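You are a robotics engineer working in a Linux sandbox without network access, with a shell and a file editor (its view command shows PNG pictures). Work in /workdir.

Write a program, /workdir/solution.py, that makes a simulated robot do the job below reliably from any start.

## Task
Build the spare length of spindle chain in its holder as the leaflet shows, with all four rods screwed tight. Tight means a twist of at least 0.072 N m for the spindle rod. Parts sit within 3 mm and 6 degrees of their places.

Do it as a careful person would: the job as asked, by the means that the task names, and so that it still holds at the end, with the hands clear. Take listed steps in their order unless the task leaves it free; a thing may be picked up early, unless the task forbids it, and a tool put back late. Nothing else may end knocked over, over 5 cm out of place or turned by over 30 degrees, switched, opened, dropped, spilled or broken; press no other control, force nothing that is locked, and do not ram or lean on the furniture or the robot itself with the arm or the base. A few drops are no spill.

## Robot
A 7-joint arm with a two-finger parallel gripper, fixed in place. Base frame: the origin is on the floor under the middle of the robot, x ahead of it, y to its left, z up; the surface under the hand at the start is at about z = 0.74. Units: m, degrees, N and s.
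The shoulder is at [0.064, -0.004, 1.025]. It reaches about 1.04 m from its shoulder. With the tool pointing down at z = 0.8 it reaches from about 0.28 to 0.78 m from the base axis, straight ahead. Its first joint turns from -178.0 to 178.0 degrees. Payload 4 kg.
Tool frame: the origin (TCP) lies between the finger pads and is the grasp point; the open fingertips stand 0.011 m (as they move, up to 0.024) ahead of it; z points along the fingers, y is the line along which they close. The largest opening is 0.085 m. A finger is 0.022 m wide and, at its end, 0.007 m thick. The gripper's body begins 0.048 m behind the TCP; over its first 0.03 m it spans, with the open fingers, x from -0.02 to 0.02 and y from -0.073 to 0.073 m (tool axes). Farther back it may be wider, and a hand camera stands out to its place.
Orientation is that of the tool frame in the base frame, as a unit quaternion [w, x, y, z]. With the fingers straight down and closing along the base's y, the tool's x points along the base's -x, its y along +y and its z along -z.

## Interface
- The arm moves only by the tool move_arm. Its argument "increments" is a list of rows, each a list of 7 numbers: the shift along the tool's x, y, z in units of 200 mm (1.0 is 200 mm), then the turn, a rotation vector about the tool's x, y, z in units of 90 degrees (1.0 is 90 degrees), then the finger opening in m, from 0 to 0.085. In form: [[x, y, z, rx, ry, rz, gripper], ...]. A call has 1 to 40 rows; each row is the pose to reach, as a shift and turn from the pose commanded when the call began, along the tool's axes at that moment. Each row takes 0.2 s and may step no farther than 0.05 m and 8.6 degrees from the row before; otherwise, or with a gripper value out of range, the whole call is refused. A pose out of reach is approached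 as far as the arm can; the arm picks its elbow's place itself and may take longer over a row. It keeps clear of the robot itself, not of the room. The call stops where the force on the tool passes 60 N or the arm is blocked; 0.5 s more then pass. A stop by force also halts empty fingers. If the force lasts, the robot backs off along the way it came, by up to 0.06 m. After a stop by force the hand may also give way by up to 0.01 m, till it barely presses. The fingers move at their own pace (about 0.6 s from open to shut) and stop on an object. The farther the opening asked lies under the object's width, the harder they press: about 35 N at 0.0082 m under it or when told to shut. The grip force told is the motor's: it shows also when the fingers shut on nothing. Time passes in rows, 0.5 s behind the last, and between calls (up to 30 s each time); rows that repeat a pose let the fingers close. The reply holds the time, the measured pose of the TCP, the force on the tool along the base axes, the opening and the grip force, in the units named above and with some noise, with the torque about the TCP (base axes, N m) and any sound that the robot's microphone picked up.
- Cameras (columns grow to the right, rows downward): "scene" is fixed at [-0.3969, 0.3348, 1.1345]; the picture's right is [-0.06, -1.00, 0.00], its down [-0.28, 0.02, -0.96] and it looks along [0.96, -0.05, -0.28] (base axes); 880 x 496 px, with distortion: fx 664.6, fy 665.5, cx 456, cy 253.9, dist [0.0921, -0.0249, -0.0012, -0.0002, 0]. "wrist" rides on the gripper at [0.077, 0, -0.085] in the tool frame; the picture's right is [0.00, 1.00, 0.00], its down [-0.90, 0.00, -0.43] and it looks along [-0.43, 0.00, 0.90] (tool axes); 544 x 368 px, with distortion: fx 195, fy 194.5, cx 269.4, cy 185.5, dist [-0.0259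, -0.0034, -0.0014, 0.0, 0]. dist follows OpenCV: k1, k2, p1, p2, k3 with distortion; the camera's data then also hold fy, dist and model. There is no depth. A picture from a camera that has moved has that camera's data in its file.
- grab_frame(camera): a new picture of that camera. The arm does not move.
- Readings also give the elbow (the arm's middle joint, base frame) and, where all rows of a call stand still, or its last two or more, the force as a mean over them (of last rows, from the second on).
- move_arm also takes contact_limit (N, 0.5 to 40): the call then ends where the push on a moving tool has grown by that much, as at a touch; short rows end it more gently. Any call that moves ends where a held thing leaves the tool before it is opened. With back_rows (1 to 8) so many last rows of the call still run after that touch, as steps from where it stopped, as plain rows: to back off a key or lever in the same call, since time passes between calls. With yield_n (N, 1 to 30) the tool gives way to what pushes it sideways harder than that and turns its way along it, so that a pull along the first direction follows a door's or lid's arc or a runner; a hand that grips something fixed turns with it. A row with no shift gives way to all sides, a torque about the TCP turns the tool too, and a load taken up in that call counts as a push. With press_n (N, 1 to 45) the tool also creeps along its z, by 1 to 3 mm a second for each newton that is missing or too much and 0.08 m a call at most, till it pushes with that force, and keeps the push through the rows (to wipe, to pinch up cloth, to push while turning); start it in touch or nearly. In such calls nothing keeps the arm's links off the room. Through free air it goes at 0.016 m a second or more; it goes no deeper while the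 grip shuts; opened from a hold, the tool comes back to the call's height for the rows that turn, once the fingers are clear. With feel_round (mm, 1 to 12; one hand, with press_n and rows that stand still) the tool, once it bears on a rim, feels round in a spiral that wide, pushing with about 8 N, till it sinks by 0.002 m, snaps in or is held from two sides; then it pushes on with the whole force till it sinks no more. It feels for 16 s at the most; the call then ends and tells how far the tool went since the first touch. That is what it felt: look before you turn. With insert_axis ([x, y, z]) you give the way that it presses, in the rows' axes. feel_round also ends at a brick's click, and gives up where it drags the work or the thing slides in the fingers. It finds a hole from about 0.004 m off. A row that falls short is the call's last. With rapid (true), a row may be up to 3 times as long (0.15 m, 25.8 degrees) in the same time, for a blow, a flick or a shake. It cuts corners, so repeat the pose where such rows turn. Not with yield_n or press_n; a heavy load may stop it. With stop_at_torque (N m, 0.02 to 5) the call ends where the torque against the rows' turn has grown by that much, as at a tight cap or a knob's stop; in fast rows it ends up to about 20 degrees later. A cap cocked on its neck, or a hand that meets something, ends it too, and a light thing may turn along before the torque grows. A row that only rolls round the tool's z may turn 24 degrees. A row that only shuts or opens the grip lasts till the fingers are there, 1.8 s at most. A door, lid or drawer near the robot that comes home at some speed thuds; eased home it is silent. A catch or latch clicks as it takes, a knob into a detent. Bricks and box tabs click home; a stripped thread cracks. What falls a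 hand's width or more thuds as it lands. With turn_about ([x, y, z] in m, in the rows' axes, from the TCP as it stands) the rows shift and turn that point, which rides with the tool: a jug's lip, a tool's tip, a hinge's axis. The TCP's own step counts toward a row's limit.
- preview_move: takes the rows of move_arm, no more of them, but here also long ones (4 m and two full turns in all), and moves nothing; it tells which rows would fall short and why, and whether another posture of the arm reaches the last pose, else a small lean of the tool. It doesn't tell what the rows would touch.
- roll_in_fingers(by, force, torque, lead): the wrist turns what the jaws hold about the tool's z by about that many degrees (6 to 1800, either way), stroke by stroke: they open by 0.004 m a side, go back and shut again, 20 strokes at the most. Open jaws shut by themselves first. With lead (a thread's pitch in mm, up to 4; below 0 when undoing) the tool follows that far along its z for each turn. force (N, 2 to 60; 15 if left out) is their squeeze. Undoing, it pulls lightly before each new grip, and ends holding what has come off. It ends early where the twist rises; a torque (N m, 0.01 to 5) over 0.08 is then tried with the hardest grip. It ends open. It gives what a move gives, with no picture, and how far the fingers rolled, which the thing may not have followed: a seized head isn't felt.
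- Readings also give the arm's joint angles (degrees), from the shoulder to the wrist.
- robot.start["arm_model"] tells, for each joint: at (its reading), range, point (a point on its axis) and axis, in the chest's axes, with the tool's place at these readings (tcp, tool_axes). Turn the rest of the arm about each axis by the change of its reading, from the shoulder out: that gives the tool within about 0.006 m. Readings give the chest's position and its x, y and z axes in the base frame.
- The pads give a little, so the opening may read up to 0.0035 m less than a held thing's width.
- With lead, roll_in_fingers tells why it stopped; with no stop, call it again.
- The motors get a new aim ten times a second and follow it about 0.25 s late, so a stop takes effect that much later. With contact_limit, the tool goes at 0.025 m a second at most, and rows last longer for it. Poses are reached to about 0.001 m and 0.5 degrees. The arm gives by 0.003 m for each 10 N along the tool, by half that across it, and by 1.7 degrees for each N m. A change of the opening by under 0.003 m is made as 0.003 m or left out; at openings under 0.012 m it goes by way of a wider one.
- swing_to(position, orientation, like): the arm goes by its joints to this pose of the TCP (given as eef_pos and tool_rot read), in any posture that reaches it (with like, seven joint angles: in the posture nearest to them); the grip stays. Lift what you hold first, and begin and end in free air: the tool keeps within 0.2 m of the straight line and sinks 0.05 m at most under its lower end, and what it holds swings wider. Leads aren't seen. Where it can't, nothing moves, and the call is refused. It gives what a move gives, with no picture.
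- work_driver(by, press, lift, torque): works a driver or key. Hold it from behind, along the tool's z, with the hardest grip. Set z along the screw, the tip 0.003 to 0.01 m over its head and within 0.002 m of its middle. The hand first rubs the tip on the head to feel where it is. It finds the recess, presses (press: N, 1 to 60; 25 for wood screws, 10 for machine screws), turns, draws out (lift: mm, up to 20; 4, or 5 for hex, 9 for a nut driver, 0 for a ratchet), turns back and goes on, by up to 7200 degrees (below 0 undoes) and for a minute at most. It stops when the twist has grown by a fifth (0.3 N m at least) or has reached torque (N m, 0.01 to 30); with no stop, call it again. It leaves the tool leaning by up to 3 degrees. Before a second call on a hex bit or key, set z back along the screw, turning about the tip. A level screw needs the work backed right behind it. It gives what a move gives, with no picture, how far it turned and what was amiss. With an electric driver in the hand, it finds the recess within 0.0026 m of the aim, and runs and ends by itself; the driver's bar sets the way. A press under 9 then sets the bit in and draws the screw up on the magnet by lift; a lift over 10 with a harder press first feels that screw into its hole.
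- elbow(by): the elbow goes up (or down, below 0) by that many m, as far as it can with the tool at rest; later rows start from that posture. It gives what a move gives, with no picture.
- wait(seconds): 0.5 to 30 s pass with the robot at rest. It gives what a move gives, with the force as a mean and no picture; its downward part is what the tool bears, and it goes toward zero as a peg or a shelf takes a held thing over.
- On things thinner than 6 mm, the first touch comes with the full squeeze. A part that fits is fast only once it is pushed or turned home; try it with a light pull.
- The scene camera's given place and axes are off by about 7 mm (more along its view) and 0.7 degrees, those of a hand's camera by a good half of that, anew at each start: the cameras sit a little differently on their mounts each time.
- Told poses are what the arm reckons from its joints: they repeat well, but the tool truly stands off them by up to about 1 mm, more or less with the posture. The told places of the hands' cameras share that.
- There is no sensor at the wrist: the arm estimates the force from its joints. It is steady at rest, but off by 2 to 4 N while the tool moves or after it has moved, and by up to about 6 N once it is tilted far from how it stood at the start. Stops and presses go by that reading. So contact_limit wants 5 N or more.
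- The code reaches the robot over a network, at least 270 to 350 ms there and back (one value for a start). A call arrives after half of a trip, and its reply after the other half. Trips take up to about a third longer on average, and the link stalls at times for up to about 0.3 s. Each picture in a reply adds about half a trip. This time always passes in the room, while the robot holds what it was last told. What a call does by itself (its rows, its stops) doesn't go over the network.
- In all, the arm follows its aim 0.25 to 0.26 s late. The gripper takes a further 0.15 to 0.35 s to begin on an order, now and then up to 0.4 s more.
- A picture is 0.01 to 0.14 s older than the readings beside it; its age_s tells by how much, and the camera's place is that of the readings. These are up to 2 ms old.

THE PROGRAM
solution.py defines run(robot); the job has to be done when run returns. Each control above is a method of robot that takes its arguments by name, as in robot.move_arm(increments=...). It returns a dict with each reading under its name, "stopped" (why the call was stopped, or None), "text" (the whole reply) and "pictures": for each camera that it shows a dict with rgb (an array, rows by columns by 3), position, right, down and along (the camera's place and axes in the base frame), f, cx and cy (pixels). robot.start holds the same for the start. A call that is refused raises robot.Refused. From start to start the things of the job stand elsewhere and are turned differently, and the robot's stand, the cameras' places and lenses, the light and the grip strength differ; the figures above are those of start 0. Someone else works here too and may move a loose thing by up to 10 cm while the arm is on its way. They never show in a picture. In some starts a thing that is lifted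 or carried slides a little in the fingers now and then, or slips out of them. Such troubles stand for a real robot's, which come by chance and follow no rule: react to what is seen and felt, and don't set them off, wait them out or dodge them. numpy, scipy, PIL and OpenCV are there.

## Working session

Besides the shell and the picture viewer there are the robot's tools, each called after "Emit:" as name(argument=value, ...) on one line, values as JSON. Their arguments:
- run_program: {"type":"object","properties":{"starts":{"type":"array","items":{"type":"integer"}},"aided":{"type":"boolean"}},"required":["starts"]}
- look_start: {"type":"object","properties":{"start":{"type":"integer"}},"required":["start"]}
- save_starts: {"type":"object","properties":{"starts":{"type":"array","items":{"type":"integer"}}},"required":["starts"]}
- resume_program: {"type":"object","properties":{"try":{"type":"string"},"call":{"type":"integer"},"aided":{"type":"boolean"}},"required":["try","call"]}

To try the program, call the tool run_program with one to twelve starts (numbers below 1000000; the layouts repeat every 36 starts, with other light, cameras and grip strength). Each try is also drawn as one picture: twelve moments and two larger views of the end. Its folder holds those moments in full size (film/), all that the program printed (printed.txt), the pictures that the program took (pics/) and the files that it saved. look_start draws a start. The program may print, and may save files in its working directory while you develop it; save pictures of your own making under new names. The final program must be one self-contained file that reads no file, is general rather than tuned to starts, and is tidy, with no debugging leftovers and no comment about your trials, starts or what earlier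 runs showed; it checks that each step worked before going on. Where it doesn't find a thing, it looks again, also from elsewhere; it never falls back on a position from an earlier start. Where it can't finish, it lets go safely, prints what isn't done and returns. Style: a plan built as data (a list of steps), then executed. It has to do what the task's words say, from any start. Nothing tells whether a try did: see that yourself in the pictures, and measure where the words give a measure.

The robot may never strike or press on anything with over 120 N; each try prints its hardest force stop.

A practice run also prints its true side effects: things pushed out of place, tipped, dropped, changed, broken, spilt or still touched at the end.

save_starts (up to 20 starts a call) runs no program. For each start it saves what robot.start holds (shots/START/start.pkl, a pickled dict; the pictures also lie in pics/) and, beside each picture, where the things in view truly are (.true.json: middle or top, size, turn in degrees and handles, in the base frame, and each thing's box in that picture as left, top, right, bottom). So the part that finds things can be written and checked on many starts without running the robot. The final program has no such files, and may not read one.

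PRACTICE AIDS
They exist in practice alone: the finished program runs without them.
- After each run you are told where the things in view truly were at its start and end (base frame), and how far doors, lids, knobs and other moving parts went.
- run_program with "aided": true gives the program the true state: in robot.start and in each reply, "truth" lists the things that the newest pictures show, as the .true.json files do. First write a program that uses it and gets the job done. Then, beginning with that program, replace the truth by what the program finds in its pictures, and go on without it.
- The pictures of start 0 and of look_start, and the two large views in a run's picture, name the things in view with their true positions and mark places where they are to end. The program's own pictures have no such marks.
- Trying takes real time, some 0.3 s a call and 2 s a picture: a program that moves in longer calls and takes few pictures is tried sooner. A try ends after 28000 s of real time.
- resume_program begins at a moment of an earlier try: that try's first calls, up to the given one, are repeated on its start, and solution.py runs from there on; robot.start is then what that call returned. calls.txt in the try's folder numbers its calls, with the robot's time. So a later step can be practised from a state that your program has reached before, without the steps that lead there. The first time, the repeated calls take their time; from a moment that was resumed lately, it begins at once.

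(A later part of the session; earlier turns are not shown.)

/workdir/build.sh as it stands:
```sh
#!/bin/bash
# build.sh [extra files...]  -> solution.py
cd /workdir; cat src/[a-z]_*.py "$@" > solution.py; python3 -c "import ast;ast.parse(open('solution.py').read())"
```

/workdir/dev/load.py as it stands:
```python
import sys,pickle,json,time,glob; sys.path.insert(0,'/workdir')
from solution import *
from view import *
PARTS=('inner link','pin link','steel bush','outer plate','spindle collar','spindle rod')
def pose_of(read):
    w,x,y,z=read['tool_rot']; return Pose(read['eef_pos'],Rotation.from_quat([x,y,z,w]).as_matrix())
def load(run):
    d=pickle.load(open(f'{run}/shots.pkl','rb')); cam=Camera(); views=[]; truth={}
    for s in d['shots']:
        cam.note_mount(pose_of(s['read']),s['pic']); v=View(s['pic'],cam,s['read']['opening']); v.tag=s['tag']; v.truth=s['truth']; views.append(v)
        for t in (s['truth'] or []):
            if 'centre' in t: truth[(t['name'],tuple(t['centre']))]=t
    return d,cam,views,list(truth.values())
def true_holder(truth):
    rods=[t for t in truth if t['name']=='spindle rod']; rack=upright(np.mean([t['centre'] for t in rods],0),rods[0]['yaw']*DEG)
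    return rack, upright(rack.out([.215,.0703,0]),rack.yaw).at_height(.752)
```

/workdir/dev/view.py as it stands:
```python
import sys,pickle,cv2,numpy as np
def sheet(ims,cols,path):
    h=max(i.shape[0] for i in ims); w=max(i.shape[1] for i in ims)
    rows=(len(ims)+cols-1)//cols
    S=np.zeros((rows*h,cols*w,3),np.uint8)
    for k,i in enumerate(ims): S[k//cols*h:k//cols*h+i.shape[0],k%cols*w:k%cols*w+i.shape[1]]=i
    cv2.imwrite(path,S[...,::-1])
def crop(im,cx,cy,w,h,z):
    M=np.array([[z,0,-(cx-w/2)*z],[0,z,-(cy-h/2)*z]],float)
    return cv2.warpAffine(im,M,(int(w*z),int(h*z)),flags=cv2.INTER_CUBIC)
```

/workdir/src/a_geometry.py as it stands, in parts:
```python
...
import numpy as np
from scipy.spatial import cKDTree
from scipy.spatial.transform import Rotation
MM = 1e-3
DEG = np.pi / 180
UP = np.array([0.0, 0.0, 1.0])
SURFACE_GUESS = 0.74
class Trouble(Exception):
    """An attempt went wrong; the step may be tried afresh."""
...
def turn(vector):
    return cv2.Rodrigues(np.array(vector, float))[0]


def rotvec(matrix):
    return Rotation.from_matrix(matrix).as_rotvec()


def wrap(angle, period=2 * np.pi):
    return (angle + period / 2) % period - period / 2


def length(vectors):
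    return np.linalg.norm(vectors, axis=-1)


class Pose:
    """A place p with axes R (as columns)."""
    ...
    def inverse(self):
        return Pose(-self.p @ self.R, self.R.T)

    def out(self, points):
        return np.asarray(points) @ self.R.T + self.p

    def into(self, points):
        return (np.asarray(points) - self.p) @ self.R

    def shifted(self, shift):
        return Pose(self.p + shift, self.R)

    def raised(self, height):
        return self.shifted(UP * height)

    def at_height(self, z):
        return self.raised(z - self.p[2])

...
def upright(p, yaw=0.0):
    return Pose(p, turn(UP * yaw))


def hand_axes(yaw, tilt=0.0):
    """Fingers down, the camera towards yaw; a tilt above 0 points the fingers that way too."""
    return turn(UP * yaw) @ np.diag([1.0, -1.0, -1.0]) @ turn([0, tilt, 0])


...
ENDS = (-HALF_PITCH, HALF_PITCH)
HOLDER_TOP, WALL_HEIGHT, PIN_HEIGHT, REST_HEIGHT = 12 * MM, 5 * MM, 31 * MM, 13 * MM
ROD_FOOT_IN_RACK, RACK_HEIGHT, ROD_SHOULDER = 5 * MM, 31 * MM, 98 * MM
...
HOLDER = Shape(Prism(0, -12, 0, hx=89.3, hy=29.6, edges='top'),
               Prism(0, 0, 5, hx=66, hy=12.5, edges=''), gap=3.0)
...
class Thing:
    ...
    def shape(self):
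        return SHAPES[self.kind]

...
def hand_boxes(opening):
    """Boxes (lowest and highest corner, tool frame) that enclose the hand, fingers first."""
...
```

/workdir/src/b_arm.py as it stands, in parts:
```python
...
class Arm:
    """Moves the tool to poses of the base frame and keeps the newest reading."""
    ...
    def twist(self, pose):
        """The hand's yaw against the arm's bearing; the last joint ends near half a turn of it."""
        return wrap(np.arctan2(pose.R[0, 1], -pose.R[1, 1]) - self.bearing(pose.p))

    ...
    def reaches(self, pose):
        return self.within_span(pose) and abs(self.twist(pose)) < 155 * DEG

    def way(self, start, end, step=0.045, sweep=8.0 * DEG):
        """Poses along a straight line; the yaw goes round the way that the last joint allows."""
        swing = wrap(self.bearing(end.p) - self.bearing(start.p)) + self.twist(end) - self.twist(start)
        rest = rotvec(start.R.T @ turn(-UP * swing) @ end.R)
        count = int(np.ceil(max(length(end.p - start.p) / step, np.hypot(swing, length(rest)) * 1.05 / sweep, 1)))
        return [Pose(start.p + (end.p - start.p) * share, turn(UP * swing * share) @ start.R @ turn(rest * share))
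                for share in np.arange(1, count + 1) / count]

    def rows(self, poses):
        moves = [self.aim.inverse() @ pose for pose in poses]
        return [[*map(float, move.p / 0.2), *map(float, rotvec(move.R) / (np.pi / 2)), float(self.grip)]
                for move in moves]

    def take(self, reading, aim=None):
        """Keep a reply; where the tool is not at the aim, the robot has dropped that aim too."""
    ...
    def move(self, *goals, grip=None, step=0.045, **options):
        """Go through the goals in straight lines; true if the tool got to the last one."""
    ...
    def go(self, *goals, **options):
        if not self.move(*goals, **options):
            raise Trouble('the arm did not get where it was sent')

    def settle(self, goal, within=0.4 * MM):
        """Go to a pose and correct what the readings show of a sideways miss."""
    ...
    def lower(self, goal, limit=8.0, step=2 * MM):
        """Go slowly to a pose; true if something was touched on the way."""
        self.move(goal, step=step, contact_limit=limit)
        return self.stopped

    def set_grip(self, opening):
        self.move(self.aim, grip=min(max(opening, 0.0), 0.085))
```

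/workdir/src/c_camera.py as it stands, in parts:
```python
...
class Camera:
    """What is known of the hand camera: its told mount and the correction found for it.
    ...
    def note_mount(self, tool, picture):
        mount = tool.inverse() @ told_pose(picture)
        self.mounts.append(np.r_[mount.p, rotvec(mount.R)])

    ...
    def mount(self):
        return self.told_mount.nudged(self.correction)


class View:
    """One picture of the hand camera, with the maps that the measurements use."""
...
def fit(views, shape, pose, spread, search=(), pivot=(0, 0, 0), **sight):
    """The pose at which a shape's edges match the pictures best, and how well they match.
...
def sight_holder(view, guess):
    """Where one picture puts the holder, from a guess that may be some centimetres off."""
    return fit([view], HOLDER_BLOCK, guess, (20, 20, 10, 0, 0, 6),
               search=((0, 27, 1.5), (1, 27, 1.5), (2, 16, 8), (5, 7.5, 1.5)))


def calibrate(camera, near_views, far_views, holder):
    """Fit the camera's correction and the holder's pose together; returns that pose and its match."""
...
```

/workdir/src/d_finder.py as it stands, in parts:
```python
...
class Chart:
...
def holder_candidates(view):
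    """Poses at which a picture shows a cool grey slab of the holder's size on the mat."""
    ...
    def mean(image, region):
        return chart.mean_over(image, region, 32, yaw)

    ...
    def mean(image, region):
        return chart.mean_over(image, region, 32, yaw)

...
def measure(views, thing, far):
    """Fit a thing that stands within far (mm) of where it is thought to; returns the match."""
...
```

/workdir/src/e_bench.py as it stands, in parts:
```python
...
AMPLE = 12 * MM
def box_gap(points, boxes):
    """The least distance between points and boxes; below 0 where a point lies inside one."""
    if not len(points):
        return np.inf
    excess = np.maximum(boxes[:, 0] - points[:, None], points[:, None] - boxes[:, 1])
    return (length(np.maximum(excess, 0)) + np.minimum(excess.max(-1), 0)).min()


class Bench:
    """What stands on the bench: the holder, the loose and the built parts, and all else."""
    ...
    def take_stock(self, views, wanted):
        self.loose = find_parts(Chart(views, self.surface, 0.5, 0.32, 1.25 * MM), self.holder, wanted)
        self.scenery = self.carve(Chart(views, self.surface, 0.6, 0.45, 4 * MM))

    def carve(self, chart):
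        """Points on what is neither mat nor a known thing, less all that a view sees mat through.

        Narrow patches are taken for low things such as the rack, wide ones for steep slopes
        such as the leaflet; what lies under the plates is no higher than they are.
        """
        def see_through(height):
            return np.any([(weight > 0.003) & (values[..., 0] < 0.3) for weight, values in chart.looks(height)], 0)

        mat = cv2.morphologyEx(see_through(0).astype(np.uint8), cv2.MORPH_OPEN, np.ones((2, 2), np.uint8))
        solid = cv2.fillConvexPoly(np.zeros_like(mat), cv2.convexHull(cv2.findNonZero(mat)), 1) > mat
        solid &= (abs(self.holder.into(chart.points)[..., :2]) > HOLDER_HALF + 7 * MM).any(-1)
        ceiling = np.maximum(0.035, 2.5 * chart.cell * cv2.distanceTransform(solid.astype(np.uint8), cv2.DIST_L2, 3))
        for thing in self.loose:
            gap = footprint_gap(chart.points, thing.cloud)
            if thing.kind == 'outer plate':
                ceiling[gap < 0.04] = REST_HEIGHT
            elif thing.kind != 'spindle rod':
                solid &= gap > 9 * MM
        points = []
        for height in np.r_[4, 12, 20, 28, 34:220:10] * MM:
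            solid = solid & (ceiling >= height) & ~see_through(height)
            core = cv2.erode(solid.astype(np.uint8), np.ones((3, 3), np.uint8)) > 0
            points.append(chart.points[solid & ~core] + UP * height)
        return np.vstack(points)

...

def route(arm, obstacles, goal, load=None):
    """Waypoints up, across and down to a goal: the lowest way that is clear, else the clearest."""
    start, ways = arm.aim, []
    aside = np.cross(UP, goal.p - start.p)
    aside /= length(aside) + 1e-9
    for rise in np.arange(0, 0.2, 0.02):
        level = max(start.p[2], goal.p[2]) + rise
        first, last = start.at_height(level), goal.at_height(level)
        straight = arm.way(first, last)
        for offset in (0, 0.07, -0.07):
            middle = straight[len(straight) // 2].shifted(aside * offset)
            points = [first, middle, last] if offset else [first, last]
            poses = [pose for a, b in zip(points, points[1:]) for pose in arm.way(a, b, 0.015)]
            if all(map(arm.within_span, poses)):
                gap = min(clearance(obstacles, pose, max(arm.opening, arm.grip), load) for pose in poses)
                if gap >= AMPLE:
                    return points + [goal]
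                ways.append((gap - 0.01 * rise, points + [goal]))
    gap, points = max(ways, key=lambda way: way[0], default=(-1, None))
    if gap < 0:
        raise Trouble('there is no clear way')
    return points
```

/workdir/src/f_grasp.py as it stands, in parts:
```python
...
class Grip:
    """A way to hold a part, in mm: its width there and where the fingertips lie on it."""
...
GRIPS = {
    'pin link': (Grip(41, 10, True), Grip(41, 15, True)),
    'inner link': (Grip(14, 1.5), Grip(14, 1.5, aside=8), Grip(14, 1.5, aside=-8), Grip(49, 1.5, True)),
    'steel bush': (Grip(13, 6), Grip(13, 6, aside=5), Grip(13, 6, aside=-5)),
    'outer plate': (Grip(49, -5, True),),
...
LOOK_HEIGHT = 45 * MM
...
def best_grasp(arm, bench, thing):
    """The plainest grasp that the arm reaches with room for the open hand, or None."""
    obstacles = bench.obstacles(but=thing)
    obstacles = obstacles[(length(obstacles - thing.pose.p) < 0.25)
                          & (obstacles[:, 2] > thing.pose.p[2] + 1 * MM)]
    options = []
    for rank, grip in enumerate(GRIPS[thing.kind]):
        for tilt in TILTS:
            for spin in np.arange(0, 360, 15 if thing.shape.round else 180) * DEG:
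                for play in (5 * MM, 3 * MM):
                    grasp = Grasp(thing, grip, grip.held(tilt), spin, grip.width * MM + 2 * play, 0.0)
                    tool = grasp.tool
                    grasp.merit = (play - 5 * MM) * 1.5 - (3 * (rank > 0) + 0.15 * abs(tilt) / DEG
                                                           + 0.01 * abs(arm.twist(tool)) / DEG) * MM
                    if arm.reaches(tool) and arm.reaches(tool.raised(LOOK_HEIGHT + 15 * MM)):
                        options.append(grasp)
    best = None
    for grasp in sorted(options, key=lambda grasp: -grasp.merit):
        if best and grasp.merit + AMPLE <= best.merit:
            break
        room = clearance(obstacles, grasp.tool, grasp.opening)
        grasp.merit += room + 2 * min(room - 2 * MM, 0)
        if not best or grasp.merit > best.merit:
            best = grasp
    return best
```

View /workdir/pics/a.png

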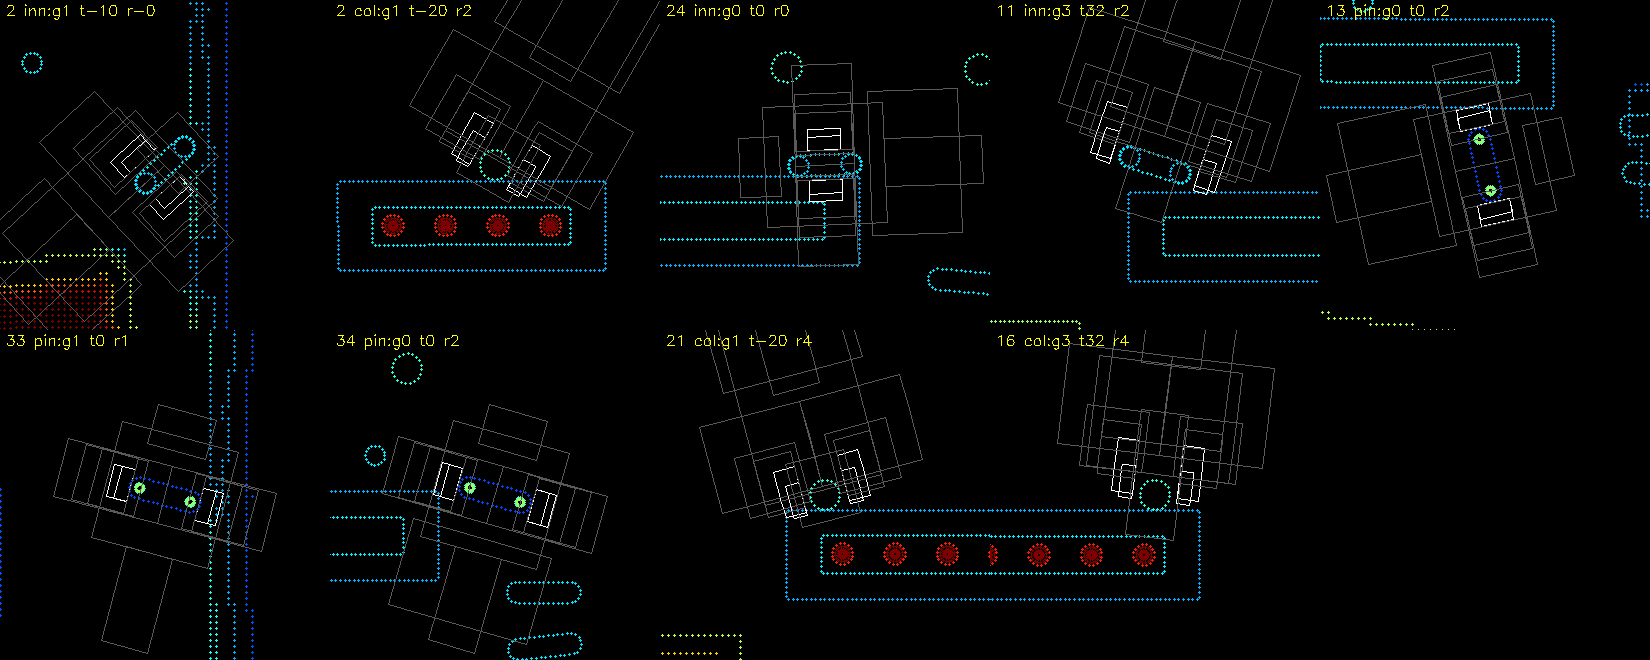

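```bash
cd /workdir && python3 - <<'E'
p='src/e_bench.py'; s=open(p).read()
old=s[s.index("        points = []\n        for height"):s.index("def route(")]
new='''        heights = np.r_[8, 13, 20, 27, 34:220:10] * MM
        levels = []
        for height in heights:
            solid = cv2.morphologyEx((solid & (ceiling >= height) & ~see_through(height)).astype(np.uint8),
                                     cv2.MORPH_OPEN, np.ones((3, 3), np.uint8)) > 0
            levels.append(solid)
        inner = binary_erosion(np.array(levels[:1] + levels))[1:]
        level, row, column = np.nonzero(np.array(levels) & ~inner)
        return chart.points[row, column] + UP * heights[level, None]

    def obstacles(self, but=None):
        face = np.mgrid[-88:89:8, -28:29:7, :1].reshape(3, -1).T * MM
        clouds = [thing.cloud for thing in self.loose + self.built if thing is not but]
        return np.vstack([self.scenery, self.holder.out(HOLDER.cloud), self.holder.out(face), *clouds])


def clearance(obstacles, tool, opening, load=None):
    """How near the hand and its load (a Thing in the tool frame) come to the obstacles."""
    points = tool.into(obstacles)
    x, y, z = points.T
    near = (abs(y) < 0.095) & (z < 0.04) & ((abs(x) < 0.035) | (z < -0.065) & (abs(x) < 0.12))
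    gap = box_gap(points[near], hand_boxes(opening))
    if load:
        cloud, points = load.shape.cloud, load.pose.into(points)
        gap = min(gap, box_gap(points[length(points[:, :2]) < 0.04], np.array([[cloud.min(0), cloud.max(0)]])))
    return min(gap, AMPLE)


'''
s=s.replace(old,new)
old=s[s.index("def route("):]
new='''def route(arm, obstacles, goal, load=None):
    """Waypoints up, across and down to a goal: the lowest way that is clear, else the clearest."""
    start, opening, ways = arm.aim, max(arm.opening, arm.grip), []
    aside = np.cross(UP, goal.p - start.p)
    obstacles = obstacles[length((obstacles - (start.p + goal.p) / 2)[:, :2]) < length(aside) / 2 + 0.2]
    aside /= length(aside) + 1e-9
    for rise in np.arange(0, 0.2, 0.02):
        level = max(start.p[2], goal.p[2]) + rise
        first, last = start.at_height(level), goal.at_height(level)
        straight = arm.way(first, last)
        for offset in (0, 0.07, -0.07):
            points = [first, straight[len(straight) // 2].shifted(aside * offset), last] if offset else [first, last]
            poses = [pose for a, b in zip(points, points[1:]) for pose in arm.way(a, b, 0.015)]
            if all(map(arm.within_span, poses)):
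                gap = min(clearance(obstacles, pose, opening, load) for pose in poses)
                if gap >= AMPLE:
                    return points + [goal]
                ways.append((gap - 0.01 * rise, points + [goal]))
    gap, points = max(ways, key=lambda way: way[0], default=(-1, None))
    if gap < 0:
        raise Trouble('there is no clear way')
    return points


'''
s=s.replace(old,new)
open(p,'w').write(s)
p='src/a_geometry.py'; s=open(p).read()
s=s.replace("from scipy.spatial import cK","from scipy.ndimage import binary_erosion\nfrom scipy.spatial import cK")
open(p,'w').write(s)
p='src/f_grasp.py'; s=open(p).read()
s=s.replace("Grip(41, 15, True)","Grip(41, 16, True)").replace("Grip(49, 1.5, True)),","Grip(49, 1.5, True),\n                   Grip(49, 13.5, True)),").replace("Grip(13, 6, aside=5), Grip(13, 6, aside=-5)","Grip(13, 6, aside=7), Grip(13, 6, aside=-7)")
s=s.replace("        room = clearance(obstacles, grasp.tool, grasp.opening)\n","        room = min(clearance(obstacles, grasp.tool.raised(rise), grasp.opening) for rise in (0, LOOK_HEIGHT))\n")
open(p,'w').write(s)
E
cat > src/g_eyes.py <<'E'
# ---------------------------------------------------------------- looking about

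SURVEY_HEIGHT = 0.205
SURVEYS = (
    [(along * way, across) for across, way in ((0.09, 1), (-0.11, -1)) for along in (-0.3, -0.1, 0.1, 0.3)],
    [(along * way, across) for across, way in ((-0.2, 1), (-0.03, -1), (0.13, 1)) for along in (-0.4, -0.2, 0, 0.2, 0.4)],
)
CLOSE_LOOKS = np.array([(90, 0), (45, 25), (0, 0), (-45, -12), (-90, 10)]) * DEG


class Eyes:
    """Takes the hand camera to where it can see, and takes the pictures."""

    def __init__(self, robot, arm):
        self.robot, self.arm, self.camera = robot, arm, Camera()

    def view(self, picture):
        self.camera.note_mount(self.arm.pose, picture)
        return View(picture, self.camera, self.arm.opening)

    def look(self):
        return self.view(self.robot.grab_frame(camera='wrist')['pictures']['wrist'])

    def look_down_on(self, spot, z):
        """A view from as nearly over a spot as the arm gets with the tool at height z."""
        outward = (spot - self.arm.shoulder) * [1, 1, 0]
        for pull in np.arange(0, 1, 0.05):
            over = spot - pull * outward * (1 - 0.45 / length(outward))
            for tilt in np.array([20, 30, 10, 0]) * DEG:
                axes = hand_axes(self.arm.bearing(spot), tilt)
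                pose = Pose(over - axes @ self.camera.mount.p, axes).at_height(z)
                if self.arm.reaches(pose):
                    self.arm.move(self.arm.aim.at_height(max(z, self.arm.aim.p[2])), pose, grip=0.085)
                    return self.look()
        raise Trouble('no viewpoint is within reach')

    def find_holder(self):
        """The holder's rough pose, its y axis away from the robot, and a view from over it."""
        view = self.view(self.robot.start['pictures']['wrist'])
        height, bearing = self.arm.pose.p[2], self.arm.bearing(self.arm.pose.p)
        for swing in np.array([0, -30, 30, -60, 60, -90, 90]) * DEG:
            for guess in holder_candidates(view):
                view = self.look_down_on(guess.p, SURFACE_GUESS + SURVEY_HEIGHT)
                guess = min(holder_candidates(view) or [guess], key=lambda pose: length(pose.p - guess.p))
                holder, match = sight_holder(view, guess)
                if match > 0.85:
                    backward = holder.R[:, 1] @ (holder.p - self.arm.shoulder) < 0
                    return holder @ upright((0, 0, 0), np.pi * backward), view
            view = self.look_down_on(upright(self.arm.shoulder, bearing + swing).out([0.5, 0, 0]), height)
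        raise Trouble('the holder is not to be seen')

    def survey(self, holder, stations):
        return [self.look_down_on(holder.out([along, across, 0]), holder.p[2] - HOLDER_TOP + SURVEY_HEIGHT)
                for along, across in stations]

    def circle(self, holder):
        """Near views of the holder from all sides, for the calibration."""
        poses = [Pose(holder.p + UP * 0.1, hand_axes(self.arm.bearing(holder.p) + yaw, tilt))
                 for yaw, tilt in CLOSE_LOOKS]
        self.arm.move(poses[0].at_height(self.arm.aim.p[2]))
        return [self.look() for pose in poses if self.arm.reaches(pose) and self.arm.move(pose)]


E
cat > src/h_job.py <<'E'
# ---------------------------------------------------------------- the job

@dataclass(frozen=True)
class Step:
    """Put a part on the holder's axis; in mm from the middle of the holder's top face."""
    kind: str
    along: float
    level: float    # where the part's underside ends
    entry: float    # the top of the walls, pins or rod that it has to find

    def __str__(self):
        return f'{self.kind} at {self.along:+g} mm'


PINS = (-52.5, -17.5, 17.5, 52.5)
PLAN = [
    *(Step('pin link', along, level=0, entry=5) for along in (-35, 35)),
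    Step('inner link', 0, level=3, entry=31),
    *(Step('steel bush', along, level=3, entry=31) for along in (-52.5, 52.5)),
    *(Step('outer plate', along, level=20, entry=31) for along in (-35, 35)),
    *(Step('spindle rod', along, level=23, entry=31) for along in PINS),
    *(Step('spindle collar', along, level=121, entry=156) for along in PINS),
]
HOVER = 14 * MM
LET_GO = 3 * MM


class Job:
    def __init__(self, robot):
        self.robot, self.arm = robot, Arm(robot)
        self.eyes = Eyes(robot, self.arm)
        self.bench, self.load, self.done = None, None, []

    def note(self, *words):
        pass

    # ------------------------------------------------------------ knowing the bench

    def wanted(self):
        return Counter(step.kind for step in PLAN if step not in self.done)

    def get_bearings(self):
        holder, first = self.eyes.find_holder()
        far = self.eyes.survey(holder, SURVEYS[0])
        near = [first] + self.eyes.circle(holder)
        holder, match = calibrate(self.eyes.camera, near, far, holder)
        if match < 0.75:
            raise Trouble('the camera could not be calibrated on the holder')
        self.bench = Bench(holder)
        self.bench.take_stock(near + far, self.wanted())
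        if sum(holder.into(thing.pose.p)[0] for thing in self.bench.loose if thing.kind == 'spindle rod') < 0:
            self.bench.holder = holder @ upright((0, 0, 0), np.pi)

    def survey(self, stations):
        self.bench.take_stock(self.eyes.survey(self.bench.surface.raised(HOLDER_TOP), stations), self.wanted())

    def holder_in(self, view):
        """The holder's pose as this view has it, which cancels most of what arm and camera err."""
        hiders = self.bench.built + ([Thing(self.load.kind, view.tool @ self.load.pose)] if self.load else [])
        holder, match = fit([view], HOLDER, self.bench.holder, (1, 1, 0, 0, 0, 0.3), hiders=hiders)
        self.note('holder', self.bench.holder.inverse() @ holder, match)
        return holder if match > 0.5 else self.bench.holder

    def travel(self, goal, but=None):
        self.arm.go(*route(self.arm, self.bench.obstacles(but), goal, self.load))

    # ------------------------------------------------------------ fetching a part

    def choose(self, kind):
        grasps = [best_grasp(self.arm, self.bench, thing) for thing in self.bench.loose if thing.kind == kind]
        if not any(grasps):
            raise Trouble(f'no {kind} is to be seen within reach')
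        return max(filter(None, grasps),
                   key=lambda grasp: grasp.merit - 0.02 * length(grasp.thing.pose.p - self.bench.holder.p))

    def fetch(self, kind):
        arm, grasp = self.arm, self.choose(kind)
        thing = grasp.thing
        arm.grip = max(grasp.opening, 0.04)
        self.travel(grasp.tool.raised(LOOK_HEIGHT))
        before = thing.pose
        match = measure([self.eyes.look()], thing, 4)
        self.note('look', before.inverse() @ thing.pose, match, grasp.grip, round(grasp.tool.lean / DEG), round(grasp.merit / MM))
        if match < 0.4:
            raise Trouble(f'the {kind} is no longer where it was')
        arm.grip = grasp.opening
        arm.settle(grasp.tool.raised(LOOK_HEIGHT - 10 * MM))
        if arm.lower(arm.aim.at_height(grasp.tool.p[2]), step=4 * MM):
            raise Trouble(f'the fingers met something beside the {kind}')
        arm.set_grip(0)
        self.note('grip', arm.opening, arm.reading['finger_force'])
        if not -4 * MM < arm.opening - grasp.grip.width * MM < 2 * MM:
            raise Trouble(f'the fingers missed the {kind}')
        self.bench.loose.remove(thing)
        held = arm.pose.inverse() @ thing.pose @ upright((0, 0, 0), grasp.spin)
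        self.load = Thing(kind, held.shifted([0, -held.p[1], 0]))
        self.note('held0', grasp.held.inverse() @ self.load.pose)
        self.measure_load(self.eyes.look(), (1, 1, 0, 1, 1, 3), thing.pose.p[2] + RACK_HEIGHT * (kind == 'spindle rod') - 1 * MM)
        self.load.grip = grasp.grip
        arm.go(arm.aim.raised(LOOK_HEIGHT))

    def measure_load(self, view, spread, above=-np.inf):
        load = self.load
        spread = np.array(spread, float) * [1, 1, 1, 1, 1, not load.shape.round]
        pivot = load.pose.into([0, 0, 0.018])
        pose, match = fit([view], load.shape, view.tool @ load.pose, spread, pivot=pivot, above=above)
        self.note('load', (view.tool @ load.pose).inverse() @ pose, match)
        if match > 0.4:
            load.pose = view.tool.inverse() @ pose
        return match

    # ------------------------------------------------------------ putting it in

    def seat(self, step):
        """Where a part belongs, in the holder's frame: on the pins as they truly stand."""
        seat = Pose([step.along * MM, 0, step.level * MM])
        pins = [pin for thing in self.bench.built if thing.kind == 'pin link' for end in ENDS
                for pin in [self.bench.holder.into(thing.pose.out([end * MM, 0, 0]))]
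                if abs(pin[0] - seat.p[0]) < 20 * MM]
        return Pose(np.mean(pins, 0)).at_height(seat.p[2]) if pins else seat

    def insert(self, step):
        arm, load = self.arm, self.load
        obstacles, rise = self.bench.obstacles(), (step.entry - step.level) * MM
        ways = [self.seat(step) @ upright((0, 0, 0), spin) @ load.pose.inverse() for spin in (0, np.pi)]
        spin = max((0, np.pi), key=lambda spin: (
            arm.reaches((tool := self.bench.holder @ ways[spin > 0]).raised(rise + HOVER)) and arm.reaches(tool),
            round(clearance(obstacles, tool.raised(6 * MM), arm.opening) / (4 * MM)), -abs(arm.twist(tool))))
        seat = self.seat(step) @ upright((0, 0, 0), spin)
        self.travel((self.bench.holder @ seat @ load.pose.inverse()).raised(rise + HOVER))
        view = self.eyes.look()
        self.measure_load(view, (1, 1, 0.3, 1, 1, 2))
        goal = self.holder_in(view) @ seat @ load.pose.inverse()
        short = next(gap for gap in np.arange(0.5, 14, 0.5) * MM
                     if gap > 12 * MM or clearance(obstacles, goal.raised(gap), arm.opening + 2 * LET_GO) > 1 * MM)
        if step.kind in ('pin link', 'spindle rod'):
            short = -2 * MM
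        arm.settle(goal.raised(rise + 3 * MM))
        touched = arm.lower(arm.aim.at_height(goal.p[2] + short))
        self.note('lowered', touched, 'short', short / MM, goal.inverse() @ arm.pose, arm.reading['ft_force'])
        if touched and arm.pose.p[2] - goal.p[2] > max(short + 1.5 * MM, 6.5 * MM * (step.kind == 'spindle rod'), 1.5 * MM):
            self.eyes.look()
            self.feel_in()
            self.note('felt', goal.inverse() @ arm.pose, arm.reading['text'])
            arm.lower(arm.aim.at_height(goal.p[2] + short))
            self.note('lowered', goal.inverse() @ arm.pose, arm.reading['ft_force'])
        self.eyes.look()
        thing = Thing(step.kind, self.bench.holder @ seat)
        arm.set_grip(load.grip.width * MM + 2 * LET_GO)
        self.load = None
        return thing

    def feel_in(self):
        arm = self.arm
        down = [float(value) for value in -UP @ arm.aim.R]
        arm.take(self.robot.move_arm(increments=arm.rows([arm.aim] * 3), press_n=8, feel_round=3, insert_axis=down))

    def confirm(self, step, thing):
        self.arm.go(self.arm.aim.raised(max(35 * MM, (step.entry - step.level) * MM + 12 * MM)))
        view = self.eyes.look()
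        holder = self.holder_in(view)
        seat = holder @ self.bench.holder.inverse() @ thing.pose
        turns = not thing.shape.round
        pose, match = fit([view], thing.shape, seat, (0.6, 0.6, 0, 0, 0, 1 * turns), hiders=self.bench.built)
        self.note('confirm', seat.inverse() @ pose, match)
        thing.pose = self.bench.holder @ holder.inverse() @ pose
        self.bench.built.append(thing)

    # ------------------------------------------------------------ screwing a rod

    def take_rod(self, rod, height, width):
        """Put the open fingers round an upright rod, with the last joint wound back."""
        arm = self.arm
        held = Grip(width, height, True).held(0)
        tool = min((rod.pose @ upright((0, 0, 0), spin) @ held.inverse() for spin in (0, np.pi)),
                   key=lambda pose: abs(arm.twist(pose)))
        arm.grip = width * MM + 8 * MM
        arm.go(arm.aim.at_height(max(arm.aim.p[2], tool.p[2] + 12 * MM)))
        arm.go(tool.raised(12 * MM))
        arm.settle(tool)

    def roll(self, **options):
        self.arm.take(self.robot.roll_in_fingers(lead=1, **options))
        self.arm.grip = self.arm.opening
        text = self.arm.reading['text']
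        self.note('roll', self.arm.pose.p, self.arm.reading['joint angles'][6], [l for l in text.split('\n') if 'stop' in l or 'rolled' in l])
        return 'twist at the wrist rose' in text

    def screw(self, rod):
        arm = self.arm
        self.take_rod(Thing(rod.kind, rod.pose.raised(5.5 * MM)), 102, 6)
        for _ in range(4):
            if self.roll(by=1800, force=15, torque=0.06):
                break
        self.take_rod(rod, 93, 10)
        for _ in range(3):
            if self.roll(by=120, force=30, torque=0.12):
                return
        raise Trouble('the rod did not come tight')

    def do(self, step):
        self.note('STEP', step)
        self.fetch(step.kind)
        thing = self.insert(step)
        if step.kind == 'spindle rod':
            self.screw(thing)
        self.confirm(step, thing)
        self.done.append(step)


def run(robot):
    job = Job(robot)
    job.get_bearings()
    for step in PLAN:
        job.do(step)
    job.arm.go(job.arm.aim.raised(0.06))
E
cat > exp/log.py <<'E'


import pickle, traceback
_run = run
class Logged:
    def __init__(s, robot): s.r, s.start, s.Refused, s.shots, s.last, s.n, s.tag = robot, robot.start, robot.Refused, [], robot.start, 0, ''
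    def __getattr__(s, name):
        def call(**kw):
            r = getattr(s.r, name)(**kw); s.n += 1
            if name == 'grab_frame':
                job = s.job
                s.shots.append(dict(tag=s.tag, n=s.n, pic=r['pictures'][kw['camera']], truth=r.get('truth'), load=job.load and (job.load.kind, job.load.pose.p, job.load.pose.R),
                                    read={k: v for k, v in s.last.items() if k not in ('pictures', 'truth')}))
            elif 'eef_pos' in r:
                s.last = r
                if r['stopped'] and 'contact_limit' not in kw and name == 'move_arm' or 'ound' in r['text'] or 'reach' in r['text']:
                    print('  !', s.n, name, r['stopped'], [l for l in r['text'].split('\n') if 'ound' in l or 'reach' in l])
            return r
        return call
def _note(self, *words):
    if words[0] == 'STEP': self.robot.tag = str(words[1])
    def f(w):
        if isinstance(w, Pose): return '[%s|%s]' % (' '.join('%.1f' % v for v in w.p / MM), ' '.join('%.1f' % v for v in rotvec(w.R) / DEG))
        return '%.4g' % w if isinstance(w, float) else str(w)
    print('' if words[0] == 'STEP' else ' ', self.robot.n, *map(f, words))
Job.note = _note
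_init = Job.__init__
def _init2(self, robot):
    _init(self, robot); robot.job = self
Job.__init__ = _init2
def run(robot):
    r = Logged(robot)
    try:
        _run(r)
    except Exception:
        print(traceback.format_exc()[-900:])
    job = r.job
    pickle.dump(dict(shots=r.shots, start=robot.start), open('shots.pkl', 'wb'))
    if job.bench:
        h = job.bench.holder
        pickle.dump((job.eyes.camera.correction, h.p, h.R), open('cal.pkl', 'wb'))
    print('\n' * 60 + 'done', len(job.done))
E
python3 - <<'E'
p='/workdir/src/b_arm.py'; s=open(p).read()
old=s[s.index("    def way("):s.index("    def rows(")]
new='''    def way(self, start, end, step=0.045, sweep=8.0 * DEG):
        """Poses along a straight line; the yaw goes round the way that the last joint allows."""
        joint = self.reading['joint angles'][6] * DEG
        wound = joint + wrap(self.twist(start) - joint) if start is self.aim else self.twist(start)
        swing = wrap(self.bearing(end.p) - self.bearing(start.p)) + self.twist(end) - wound
        if length(rotvec(start.R.T @ end.R)) < 1 * DEG and length(end.p - start.p) < 0.1:
            swing = 0.0
        rest = rotvec(start.R.T @ turn(-UP * swing) @ end.R)
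        count = int(np.ceil(max(length(end.p - start.p) / step, np.hypot(swing, length(rest)) * 1.05 / sweep, 1)))
        return [Pose(start.p + (end.p - start.p) * share, turn(UP * swing * share) @ start.R @ turn(rest * share))
                for share in np.arange(1, count + 1) / count]

'''
s=s.replace(old,new)
open(p,'w').write(s)
E
./build.sh exp/log.py
```

```text
(no output)
```

Emit:
run_program(starts=[1], aided=true)

```text
start 1: the program ran to its end; ended at 341 s after 183 calls; force stops 0; side effects: none; picture: runs/013_start1/film.png
truly, at the start (base frame, m): inner link middle [0.479, 0.373, 0.748], turned 10.0 degrees; pin link middle [0.538, 0.317, 0.755], turned 77.0 degrees; steel bush middle [0.262, 0.216, 0.748], turned -68.0 degrees; outer plate middle [0.394, 0.437, 0.754], turned -46.0 degrees; pin link middle [0.305, 0.479, 0.755], turned -106.0 degrees; steel bush middle [0.513, 0.114, 0.748], turned -53.0 degrees; outer plate middle [0.416, 0.458, 0.754], turned -45.0 degrees; spindle collar middle [0.648, -0.018, 0.751], turned -118.0 degrees; spindle collar middle [0.337, 0.299, 0.751], turned -5.0 degrees; spindle collar middle [0.607, 0.314, 0.751], turned -77.0 degrees; spindle collar middle [0.63, 0.038, 0.751], turned 98.0 degrees; spindle rod middle [0.621, 0.235, 0.811], turned 135.0 degrees; spindle rod middle [0.655, 0.201, 0.811], turned 135.0 degrees; spindle rod middle [0.689, 0.167, 0.811], turned 135.0 degrees; spindle rod middle [0.723, 0.133, 0.811], turned 135.0 degrees
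truly, at the end (base frame, m): inner link middle [0.47, 0.287, 0.763], turned -45.0 degrees; pin link middle [0.495, 0.262, 0.767], turned 135.0 degrees; steel bush middle [0.508, 0.25, 0.763], turned -157.0 degrees; outer plate middle [0.446, 0.312, 0.773], turned -45.0 degrees; pin link middle [0.446, 0.311, 0.767], turned -45.0 degrees; steel bush middle [0.434, 0.324, 0.763], turned -113.0 degrees; outer plate middle [0.495, 0.262, 0.773], turned -44.0 degrees; spindle collar middle [0.648, -0.018, 0.751], turned -118.0 degrees; spindle collar middle [0.337, 0.299, 0.751], turned -5.0 degrees; spindle collar middle [0.607, 0.314, 0.751], turned -77.0 degrees; spindle collar middle [0.63, 0.038, 0.751], turned 98.0 degrees; spindle rod middle [0.391, 0.246, 0.751], turned 142.0 degrees; spindle rod middle [0.655, 0.201, 0.811], turned 135.0 degrees; spindle rod middle [0.689, 0.167, 0.811], turned 135.0 degrees; spindle rod middle [0.723, 0.133, 0.811], turned 135.0 degrees; leaflet middle [0.76, 0.397, 0.873], turned -39.0 degrees
0.9 -0.0 -0.2] 0.9105
  144 holder [-0.0 0.0 0.0|0.0 0.0 -0.0] 1
  146 lowered False short 5 [-0.5 0.3 -5.0|0.2 0.1 0.0] [-0.2, 0.2, 1.7]
  150 holder [0.1 0.3 0.0|0.0 0.0 0.0] 1
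  150 confirm [-0.0 0.3 0.0|0.0 0.0 0.0] 0.6428
 150 STEP spindle rod at -52.5 mm
  152 look [-0.1 -0.6 0.0|0.0 0.0 0.0] 0.6896 Grip(width=6, height=102, lengthwise=True, aside=0.0) 0 12
  156 grip 0.0068 32.6
  156 held0 [-0.0 -0.4 -0.0|0.1 0.2 0.2]
  157 load [0.1 3.9 0.0|1.8 -0.6 0.0] 0.7777
  160 load [-0.3 0.9 -0.1|-0.1 0.2 -0.0] 0.7339
  160 holder [-0.1 -0.2 0.0|0.0 0.0 -0.1] 1
  163 lowered True short -2 [0.4 0.0 -9.3|-0.0 0.2 -0.3] [-0.6, -0.4, 0.3]
  165 felt [0.0 2.3 -8.4|0.1 0.8 1.1] time_s: 309.2
eef_pos: [0.4344, 0.321, 0.9097]
tool_rot: [0.001, 0.928, 0.371, -0.009]
ft_force: [-1.6, 2.6, 5.6]
mean force: [-0.67, 0.34, 7.23]
torque: [0.15, -0.15, 0.14]
opening: 0.0068
finger_force: 32.2
joint angles: [37.2, 33.0, -4.9, 87.6, 2.8, 60.6, 0.8]
elbow: [0.246, 0.1339, 1.3777]
joints allow a turn about the tool's z of: [230.0, -220.0]
the tool went since the first touch: [0.0014, -0.0017, -0.001]
chest position: [-0.0001, 0.0001, 1.0247]
chest axes: [[1.0, 0.0, 0.0001], [0.0, 1.0, 0.0], [-0.0001, 0.0, 1.0]]
  166 lowered [-0.2 3.2 -8.2|0.1 0.5 0.1] [-0.1, 0.1, 1.7]
  173 roll [0.4328 0.3231 0.9065] 1.3 ['fingers rolled: 0.0', 'stopped: the jaws are shut, and hold nothing']
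  174 roll [0.4328 0.3231 0.9065] 1.3 ['fingers rolled: 0.0', 'stopped: the jaws are shut, and hold nothing']
  175 roll [0.4328 0.3231 0.9065] 1.3 ['fingers rolled: 0.0', 'stopped: the jaws are shut, and hold nothing']
  176 roll [0.4328 0.3231 0.9065] 1.3 ['fingers rolled: 0.0', 'stopped: the jaws are shut, and hold nothing']
  181 roll [0.4325 0.323  0.8923] 1.4 ['fingers rolled: 0.0', 'stopped: the jaws are shut, and hold nothing']
  182 roll [0.4324 0.323  0.8923] 1.4 ['fingers rolled: 0.0', 'stopped: the jaws are shut, and hold nothing']
  183 roll [0.4324 0.323  0.8923] 1.4 ['fingers rolled: 0.0', 'stopped: the jaws are shut, and hold nothing']
Traceback (most recent call last):
  File "solution.py", line 1279, in run
    _run(r)
    ~~~~^^^
  File "solution.py", line 1244, in run
    job.do(step)
    ~~~~~~^^^^^^
  File "solution.py", line 1235, in do
    self.screw(thing)
    ~~~~~~~~~~^^^^^^^
  File "solution.py", line 1228, in screw
    raise Trouble('the rod did not come tight')
<run_path>.Trouble: the rod did not come tight





























































done 7
```

```bash
cd /workdir; grep -v '^$' runs/013_start1/printed.txt | head -95 | cut -c1-170
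```

```text
 29 STEP pin link at -35 mm
  31 look [-0.3 0.7 0.0|0.0 0.0 -0.1] 0.9468 Grip(width=41, height=10, lengthwise=True, aside=0.0) 0 11
  37 grip 0.0408 32.3
  37 held0 [-0.0 -0.7 0.2|0.1 -0.1 -0.1]
  38 load [-0.3 0.8 -0.0|0.3 0.1 -0.1] 0.9121
  41 load [0.1 -0.1 -0.1|0.6 -0.0 0.1] 0.9615
  41 holder [0.3 -0.0 0.0|0.0 0.0 -0.2] 0.9924
  43 lowered False short -2 [-0.3 -0.3 -0.1|-0.2 0.0 -0.2] [-2.3, -2.5, 6.0]
  47 holder [0.2 0.1 0.0|0.0 0.0 -0.2] 0.9854
  47 confirm [0.3 -0.1 0.0|0.0 0.0 0.3] 0.5182
 47 STEP pin link at +35 mm
  49 look [-0.3 0.3 0.0|0.0 0.0 -0.1] 0.8395 Grip(width=41, height=10, lengthwise=True, aside=0.0) 0 5
  52 grip 0.0408 32.7
  52 held0 [-0.0 -0.3 0.0|0.1 0.1 -0.1]
  53 load [-0.4 0.5 -0.0|1.0 -0.1 -0.4] 0.8768
  56 load [0.2 -0.1 -0.1|0.4 -0.1 0.1] 0.9274
  56 holder [0.0 0.1 0.0|0.0 0.0 0.1] 0.9924
  58 lowered True short -2 [-0.6 0.1 -2.3|-0.0 0.4 -0.0] [-1.5, 0.7, 1.2]
  ! 60 move_arm stopped in row 3: it sank and bears again, or is held from two sides; the commanded pose is now the measured one []
  60 felt [-0.5 0.8 0.3|0.0 0.5 -1.0] time_s: 132.4
eef_pos: [0.4953, 0.2612, 0.7841]
tool_rot: [0.002, 0.919, 0.395, -0.008]
ft_force: [-0.3, -0.5, -0.8]
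mean force: [-0.52, -0.29, 8.5]
torque: [0.09, -0.1, 0.1]
opening: 0.0408
finger_force: 32.7
joint angles: [29.3, 45.1, -2.7, 91.7, 3.0, 44.3, 13.2]
elbow: [0.322, 0.141, 1.322]
joints allow a turn about the tool's z of: [240.0, -210.0]
the tool went since the first touch: [0.0003, -0.0004, -0.0027]
chest position: [-0.0, 0.0001, 1.0247]
chest axes: [[1.0, 0.0, 0.0], [0.0, 1.0, 0.0], [0.0, 0.0, 1.0]]
stopped in row 3: it sank and bears again, or is held from two sides; the commanded pose is now the measured one
  61 lowered [-0.4 0.8 0.3|0.1 0.6 -1.0] [-0.9, -1.4, 3.3]
  65 holder [-0.2 0.1 0.0|0.0 0.0 -0.0] 1
  65 confirm [-0.4 -0.1 0.0|0.0 0.0 0.3] 0.4951
 65 STEP inner link at +0 mm
  67 look [-0.8 -0.6 0.0|0.0 0.0 -0.0] 0.8949 Grip(width=14, height=1.5, lengthwise=False, aside=0.0) 0 12
  70 grip 0.0136 32.6
  70 held0 [-0.0 0.0 0.6|0.0 0.1 0.1]
  71 load [0.5 0.3 0.0|-0.5 0.4 -0.1] 0.8621
  74 load [0.2 0.1 0.1|0.1 -0.4 -0.4] 0.7768
  74 holder [-0.3 0.2 0.0|0.0 0.0 0.0] 0.9789
  77 lowered False short 2.5 [0.6 -0.9 -5.3|-0.1 -0.0 -0.1] [-2.1, -0.4, 7.6]
  81 holder [-0.2 0.3 0.0|0.0 0.0 -0.0] 1
  81 confirm [-1.0 0.3 0.0|0.0 0.0 -0.2] 0.5156
 81 STEP steel bush at -52.5 mm
  83 look [-0.4 0.5 0.0|0.0 0.0 0.0] 1 Grip(width=13, height=6, lengthwise=False, aside=0.0) 0 12
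  89 grip 0.0119 32.5
  89 held0 [0.3 0.0 0.5|0.0 0.2 0.2]
  90 load [0.0 0.4 0.0|-0.1 -0.5 -0.0] 1
  93 load [0.3 0.2 -0.1|-0.2 -0.3 0.0] 0.8616
  93 holder [-0.0 0.0 0.0|0.0 0.0 0.0] 1
  95 lowered False short 0.5 [0.1 -0.3 -0.7|-0.3 0.1 -0.1] [-0.3, 1.3, 1.8]
  99 holder [-0.8 0.1 0.0|0.0 0.0 0.0] 1
  99 confirm [0.6 -0.9 0.0|0.0 0.0 0.0] 0.6964
 99 STEP steel bush at +52.5 mm
  101 look [-0.2 0.1 0.0|0.0 0.0 0.0] 1 Grip(width=13, height=6, lengthwise=False, aside=0.0) 0 12
  104 grip 0.0119 32.6
  104 held0 [0.1 0.0 -0.4|0.1 -0.0 -0.1]
  105 load [-0.3 0.4 0.0|-0.0 -0.4 0.0] 1
  108 load [0.4 -0.7 0.0|0.0 0.5 0.0] 0.8036
  108 holder [0.0 0.1 0.0|0.0 0.0 -0.0] 0.9385
  110 lowered False short 0.5 [0.0 0.2 -0.7|0.2 -0.2 0.3] [-0.6, -0.3, 0.0]
  114 holder [-0.1 -0.1 0.0|0.0 0.0 0.0] 0.9403
  114 confirm [0.4 -0.0 0.0|0.0 0.0 0.0] 0.7264
 114 STEP outer plate at -35 mm
  116 look [0.6 -0.5 0.0|0.0 0.0 -0.1] 0.8505 Grip(width=49, height=-5, lengthwise=True, aside=0.0) 0 12
  119 grip 0.0493 32.6
  119 held0 [-0.0 -0.3 0.0|-0.0 0.3 -0.0]
  120 load [-0.3 -0.4 -0.0|0.3 0.1 0.2] 0.815
  123 load [-0.1 -0.1 -0.0|0.4 -0.0 -0.2] 0.9385
  123 holder [0.2 -0.1 0.0|0.0 0.0 -0.2] 0.9912
  125 lowered True short 5 [0.9 -0.0 -11.1|0.2 0.2 -0.1] [-0.6, 0.1, 1.3]
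  ! 127 move_arm stopped in row 3: it sank and bears again, or is held from two sides; the commanded pose is now the measured one []
  127 felt [-0.4 -1.5 -4.5|-1.0 -0.1 -0.1] time_s: 243.0
eef_pos: [0.4448, 0.3123, 0.7926]
tool_rot: [0.013, 0.924, 0.382, -0.002]
ft_force: [0.3, 0.2, 0.9]
mean force: [-0.87, -0.18, 7.35]
torque: [-0.09, -0.12, 0.07]
opening: 0.0493
finger_force: 32.7
joint angles: [38.3, 43.0, -2.4, 94.4, 4.4, 43.4, 1.7]
elbow: [0.288, 0.1728, 1.3329]
joints allow a turn about the tool's z of: [230.0, -220.0]
the tool went since the first touch: [-0.0022, 0.0, -0.0065]
chest position: [-0.0, 0.0001, 1.0247]
chest axes: [[1.0, 0.0, 0.0], [0.0, 1.0, 0.0], [0.0, 0.0, 1.0]]
stopped in row 3: it sank and bears again, or is held from two sides; the commanded pose is now the measured one
  128 lowered [-0.4 -1.5 -4.5|-1.0 -0.1 -0.1] [0.2, 0.5, 0.6]
  132 holder [0.0 0.2 0.0|0.0 0.0 -0.1] 0.9792
  132 confirm [-1.1 0.0 0.0|0.0 0.0 0.1] 0.7099
 132 STEP outer plate at +35 mm
```

```bash
cd /workdir; cat > dev/show.py <<'E'
"""show.py run n1 n2 ... : crops round the tool for the pictures taken at these calls"""
from load import *
run=sys.argv[1]; d=pickle.load(open(glob.glob(f'runs/{run}*')[0]+'/shots.pkl','rb'))
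ims=[]
for s in d['shots']:
    if str(s['n']) in sys.argv[2:]:
        im=crop(s['pic']['rgb'],270,200,200,190,2.6); cv2.putText(im,'%d %s'%(s['n'],s['tag']),(4,16),0,.55,(255,255,0),2); ims.append(im)
        tcp=np.array(s['read']['eef_pos'])
        print(s['n'],tcp,[(t['name'],t['centre'],t['yaw'],t['tilt']) for t in s['truth'] or [] if 'centre' in t and length((t['centre']-tcp)[:2])<.025])
sheet(ims,3,'pics/a.png')
E
cd dev; python3 show.py 013 157 160 164 167 123 126
```

```text
123 [0.4458 0.3107 0.812 ] [('outer plate', [0.446, 0.312, 0.798], -45.0, 1), ('pin link', [0.445, 0.311, 0.767], -45.0, 0), ('steel bush', [0.432, 0.323, 0.763], -113.0, 0)]
126 [0.4468 0.3122 0.7992] [('outer plate', [0.447, 0.313, 0.785], -45.0, 1), ('pin link', [0.445, 0.311, 0.767], -45.0, 0), ('steel bush', [0.433, 0.323, 0.763], -113.0, 0)]
157 [0.6201 0.2348 0.8713] [('spindle rod', [0.621, 0.235, 0.812], 135.0, 0)]
160 [0.4326 0.3226 0.9234] [('outer plate', [0.445, 0.312, 0.773], -45.0, 0), ('pin link', [0.445, 0.312, 0.767], -45.0, 0), ('steel bush', [0.433, 0.324, 0.763], -113.0, 0), ('spindle rod', [0.432, 0.322, 0.862], 150.0, 2)]
164 [0.4331 0.3229 0.9106] [('outer plate', [0.445, 0.312, 0.773], -45.0, 0), ('pin link', [0.445, 0.312, 0.767], -45.0, 0), ('steel bush', [0.433, 0.324, 0.763], -113.0, 0), ('spindle rod', [0.432, 0.322, 0.85], 150.0, 2)]
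167 [0.4349 0.3202 0.9095] [('outer plate', [0.446, 0.312, 0.773], -45.0, 0), ('pin link', [0.446, 0.311, 0.767], -45.0, 0), ('steel bush', [0.434, 0.324, 0.763], -113.0, 0), ('spindle rod', [0.433, 0.32, 0.85], 150.0, 2)]
```

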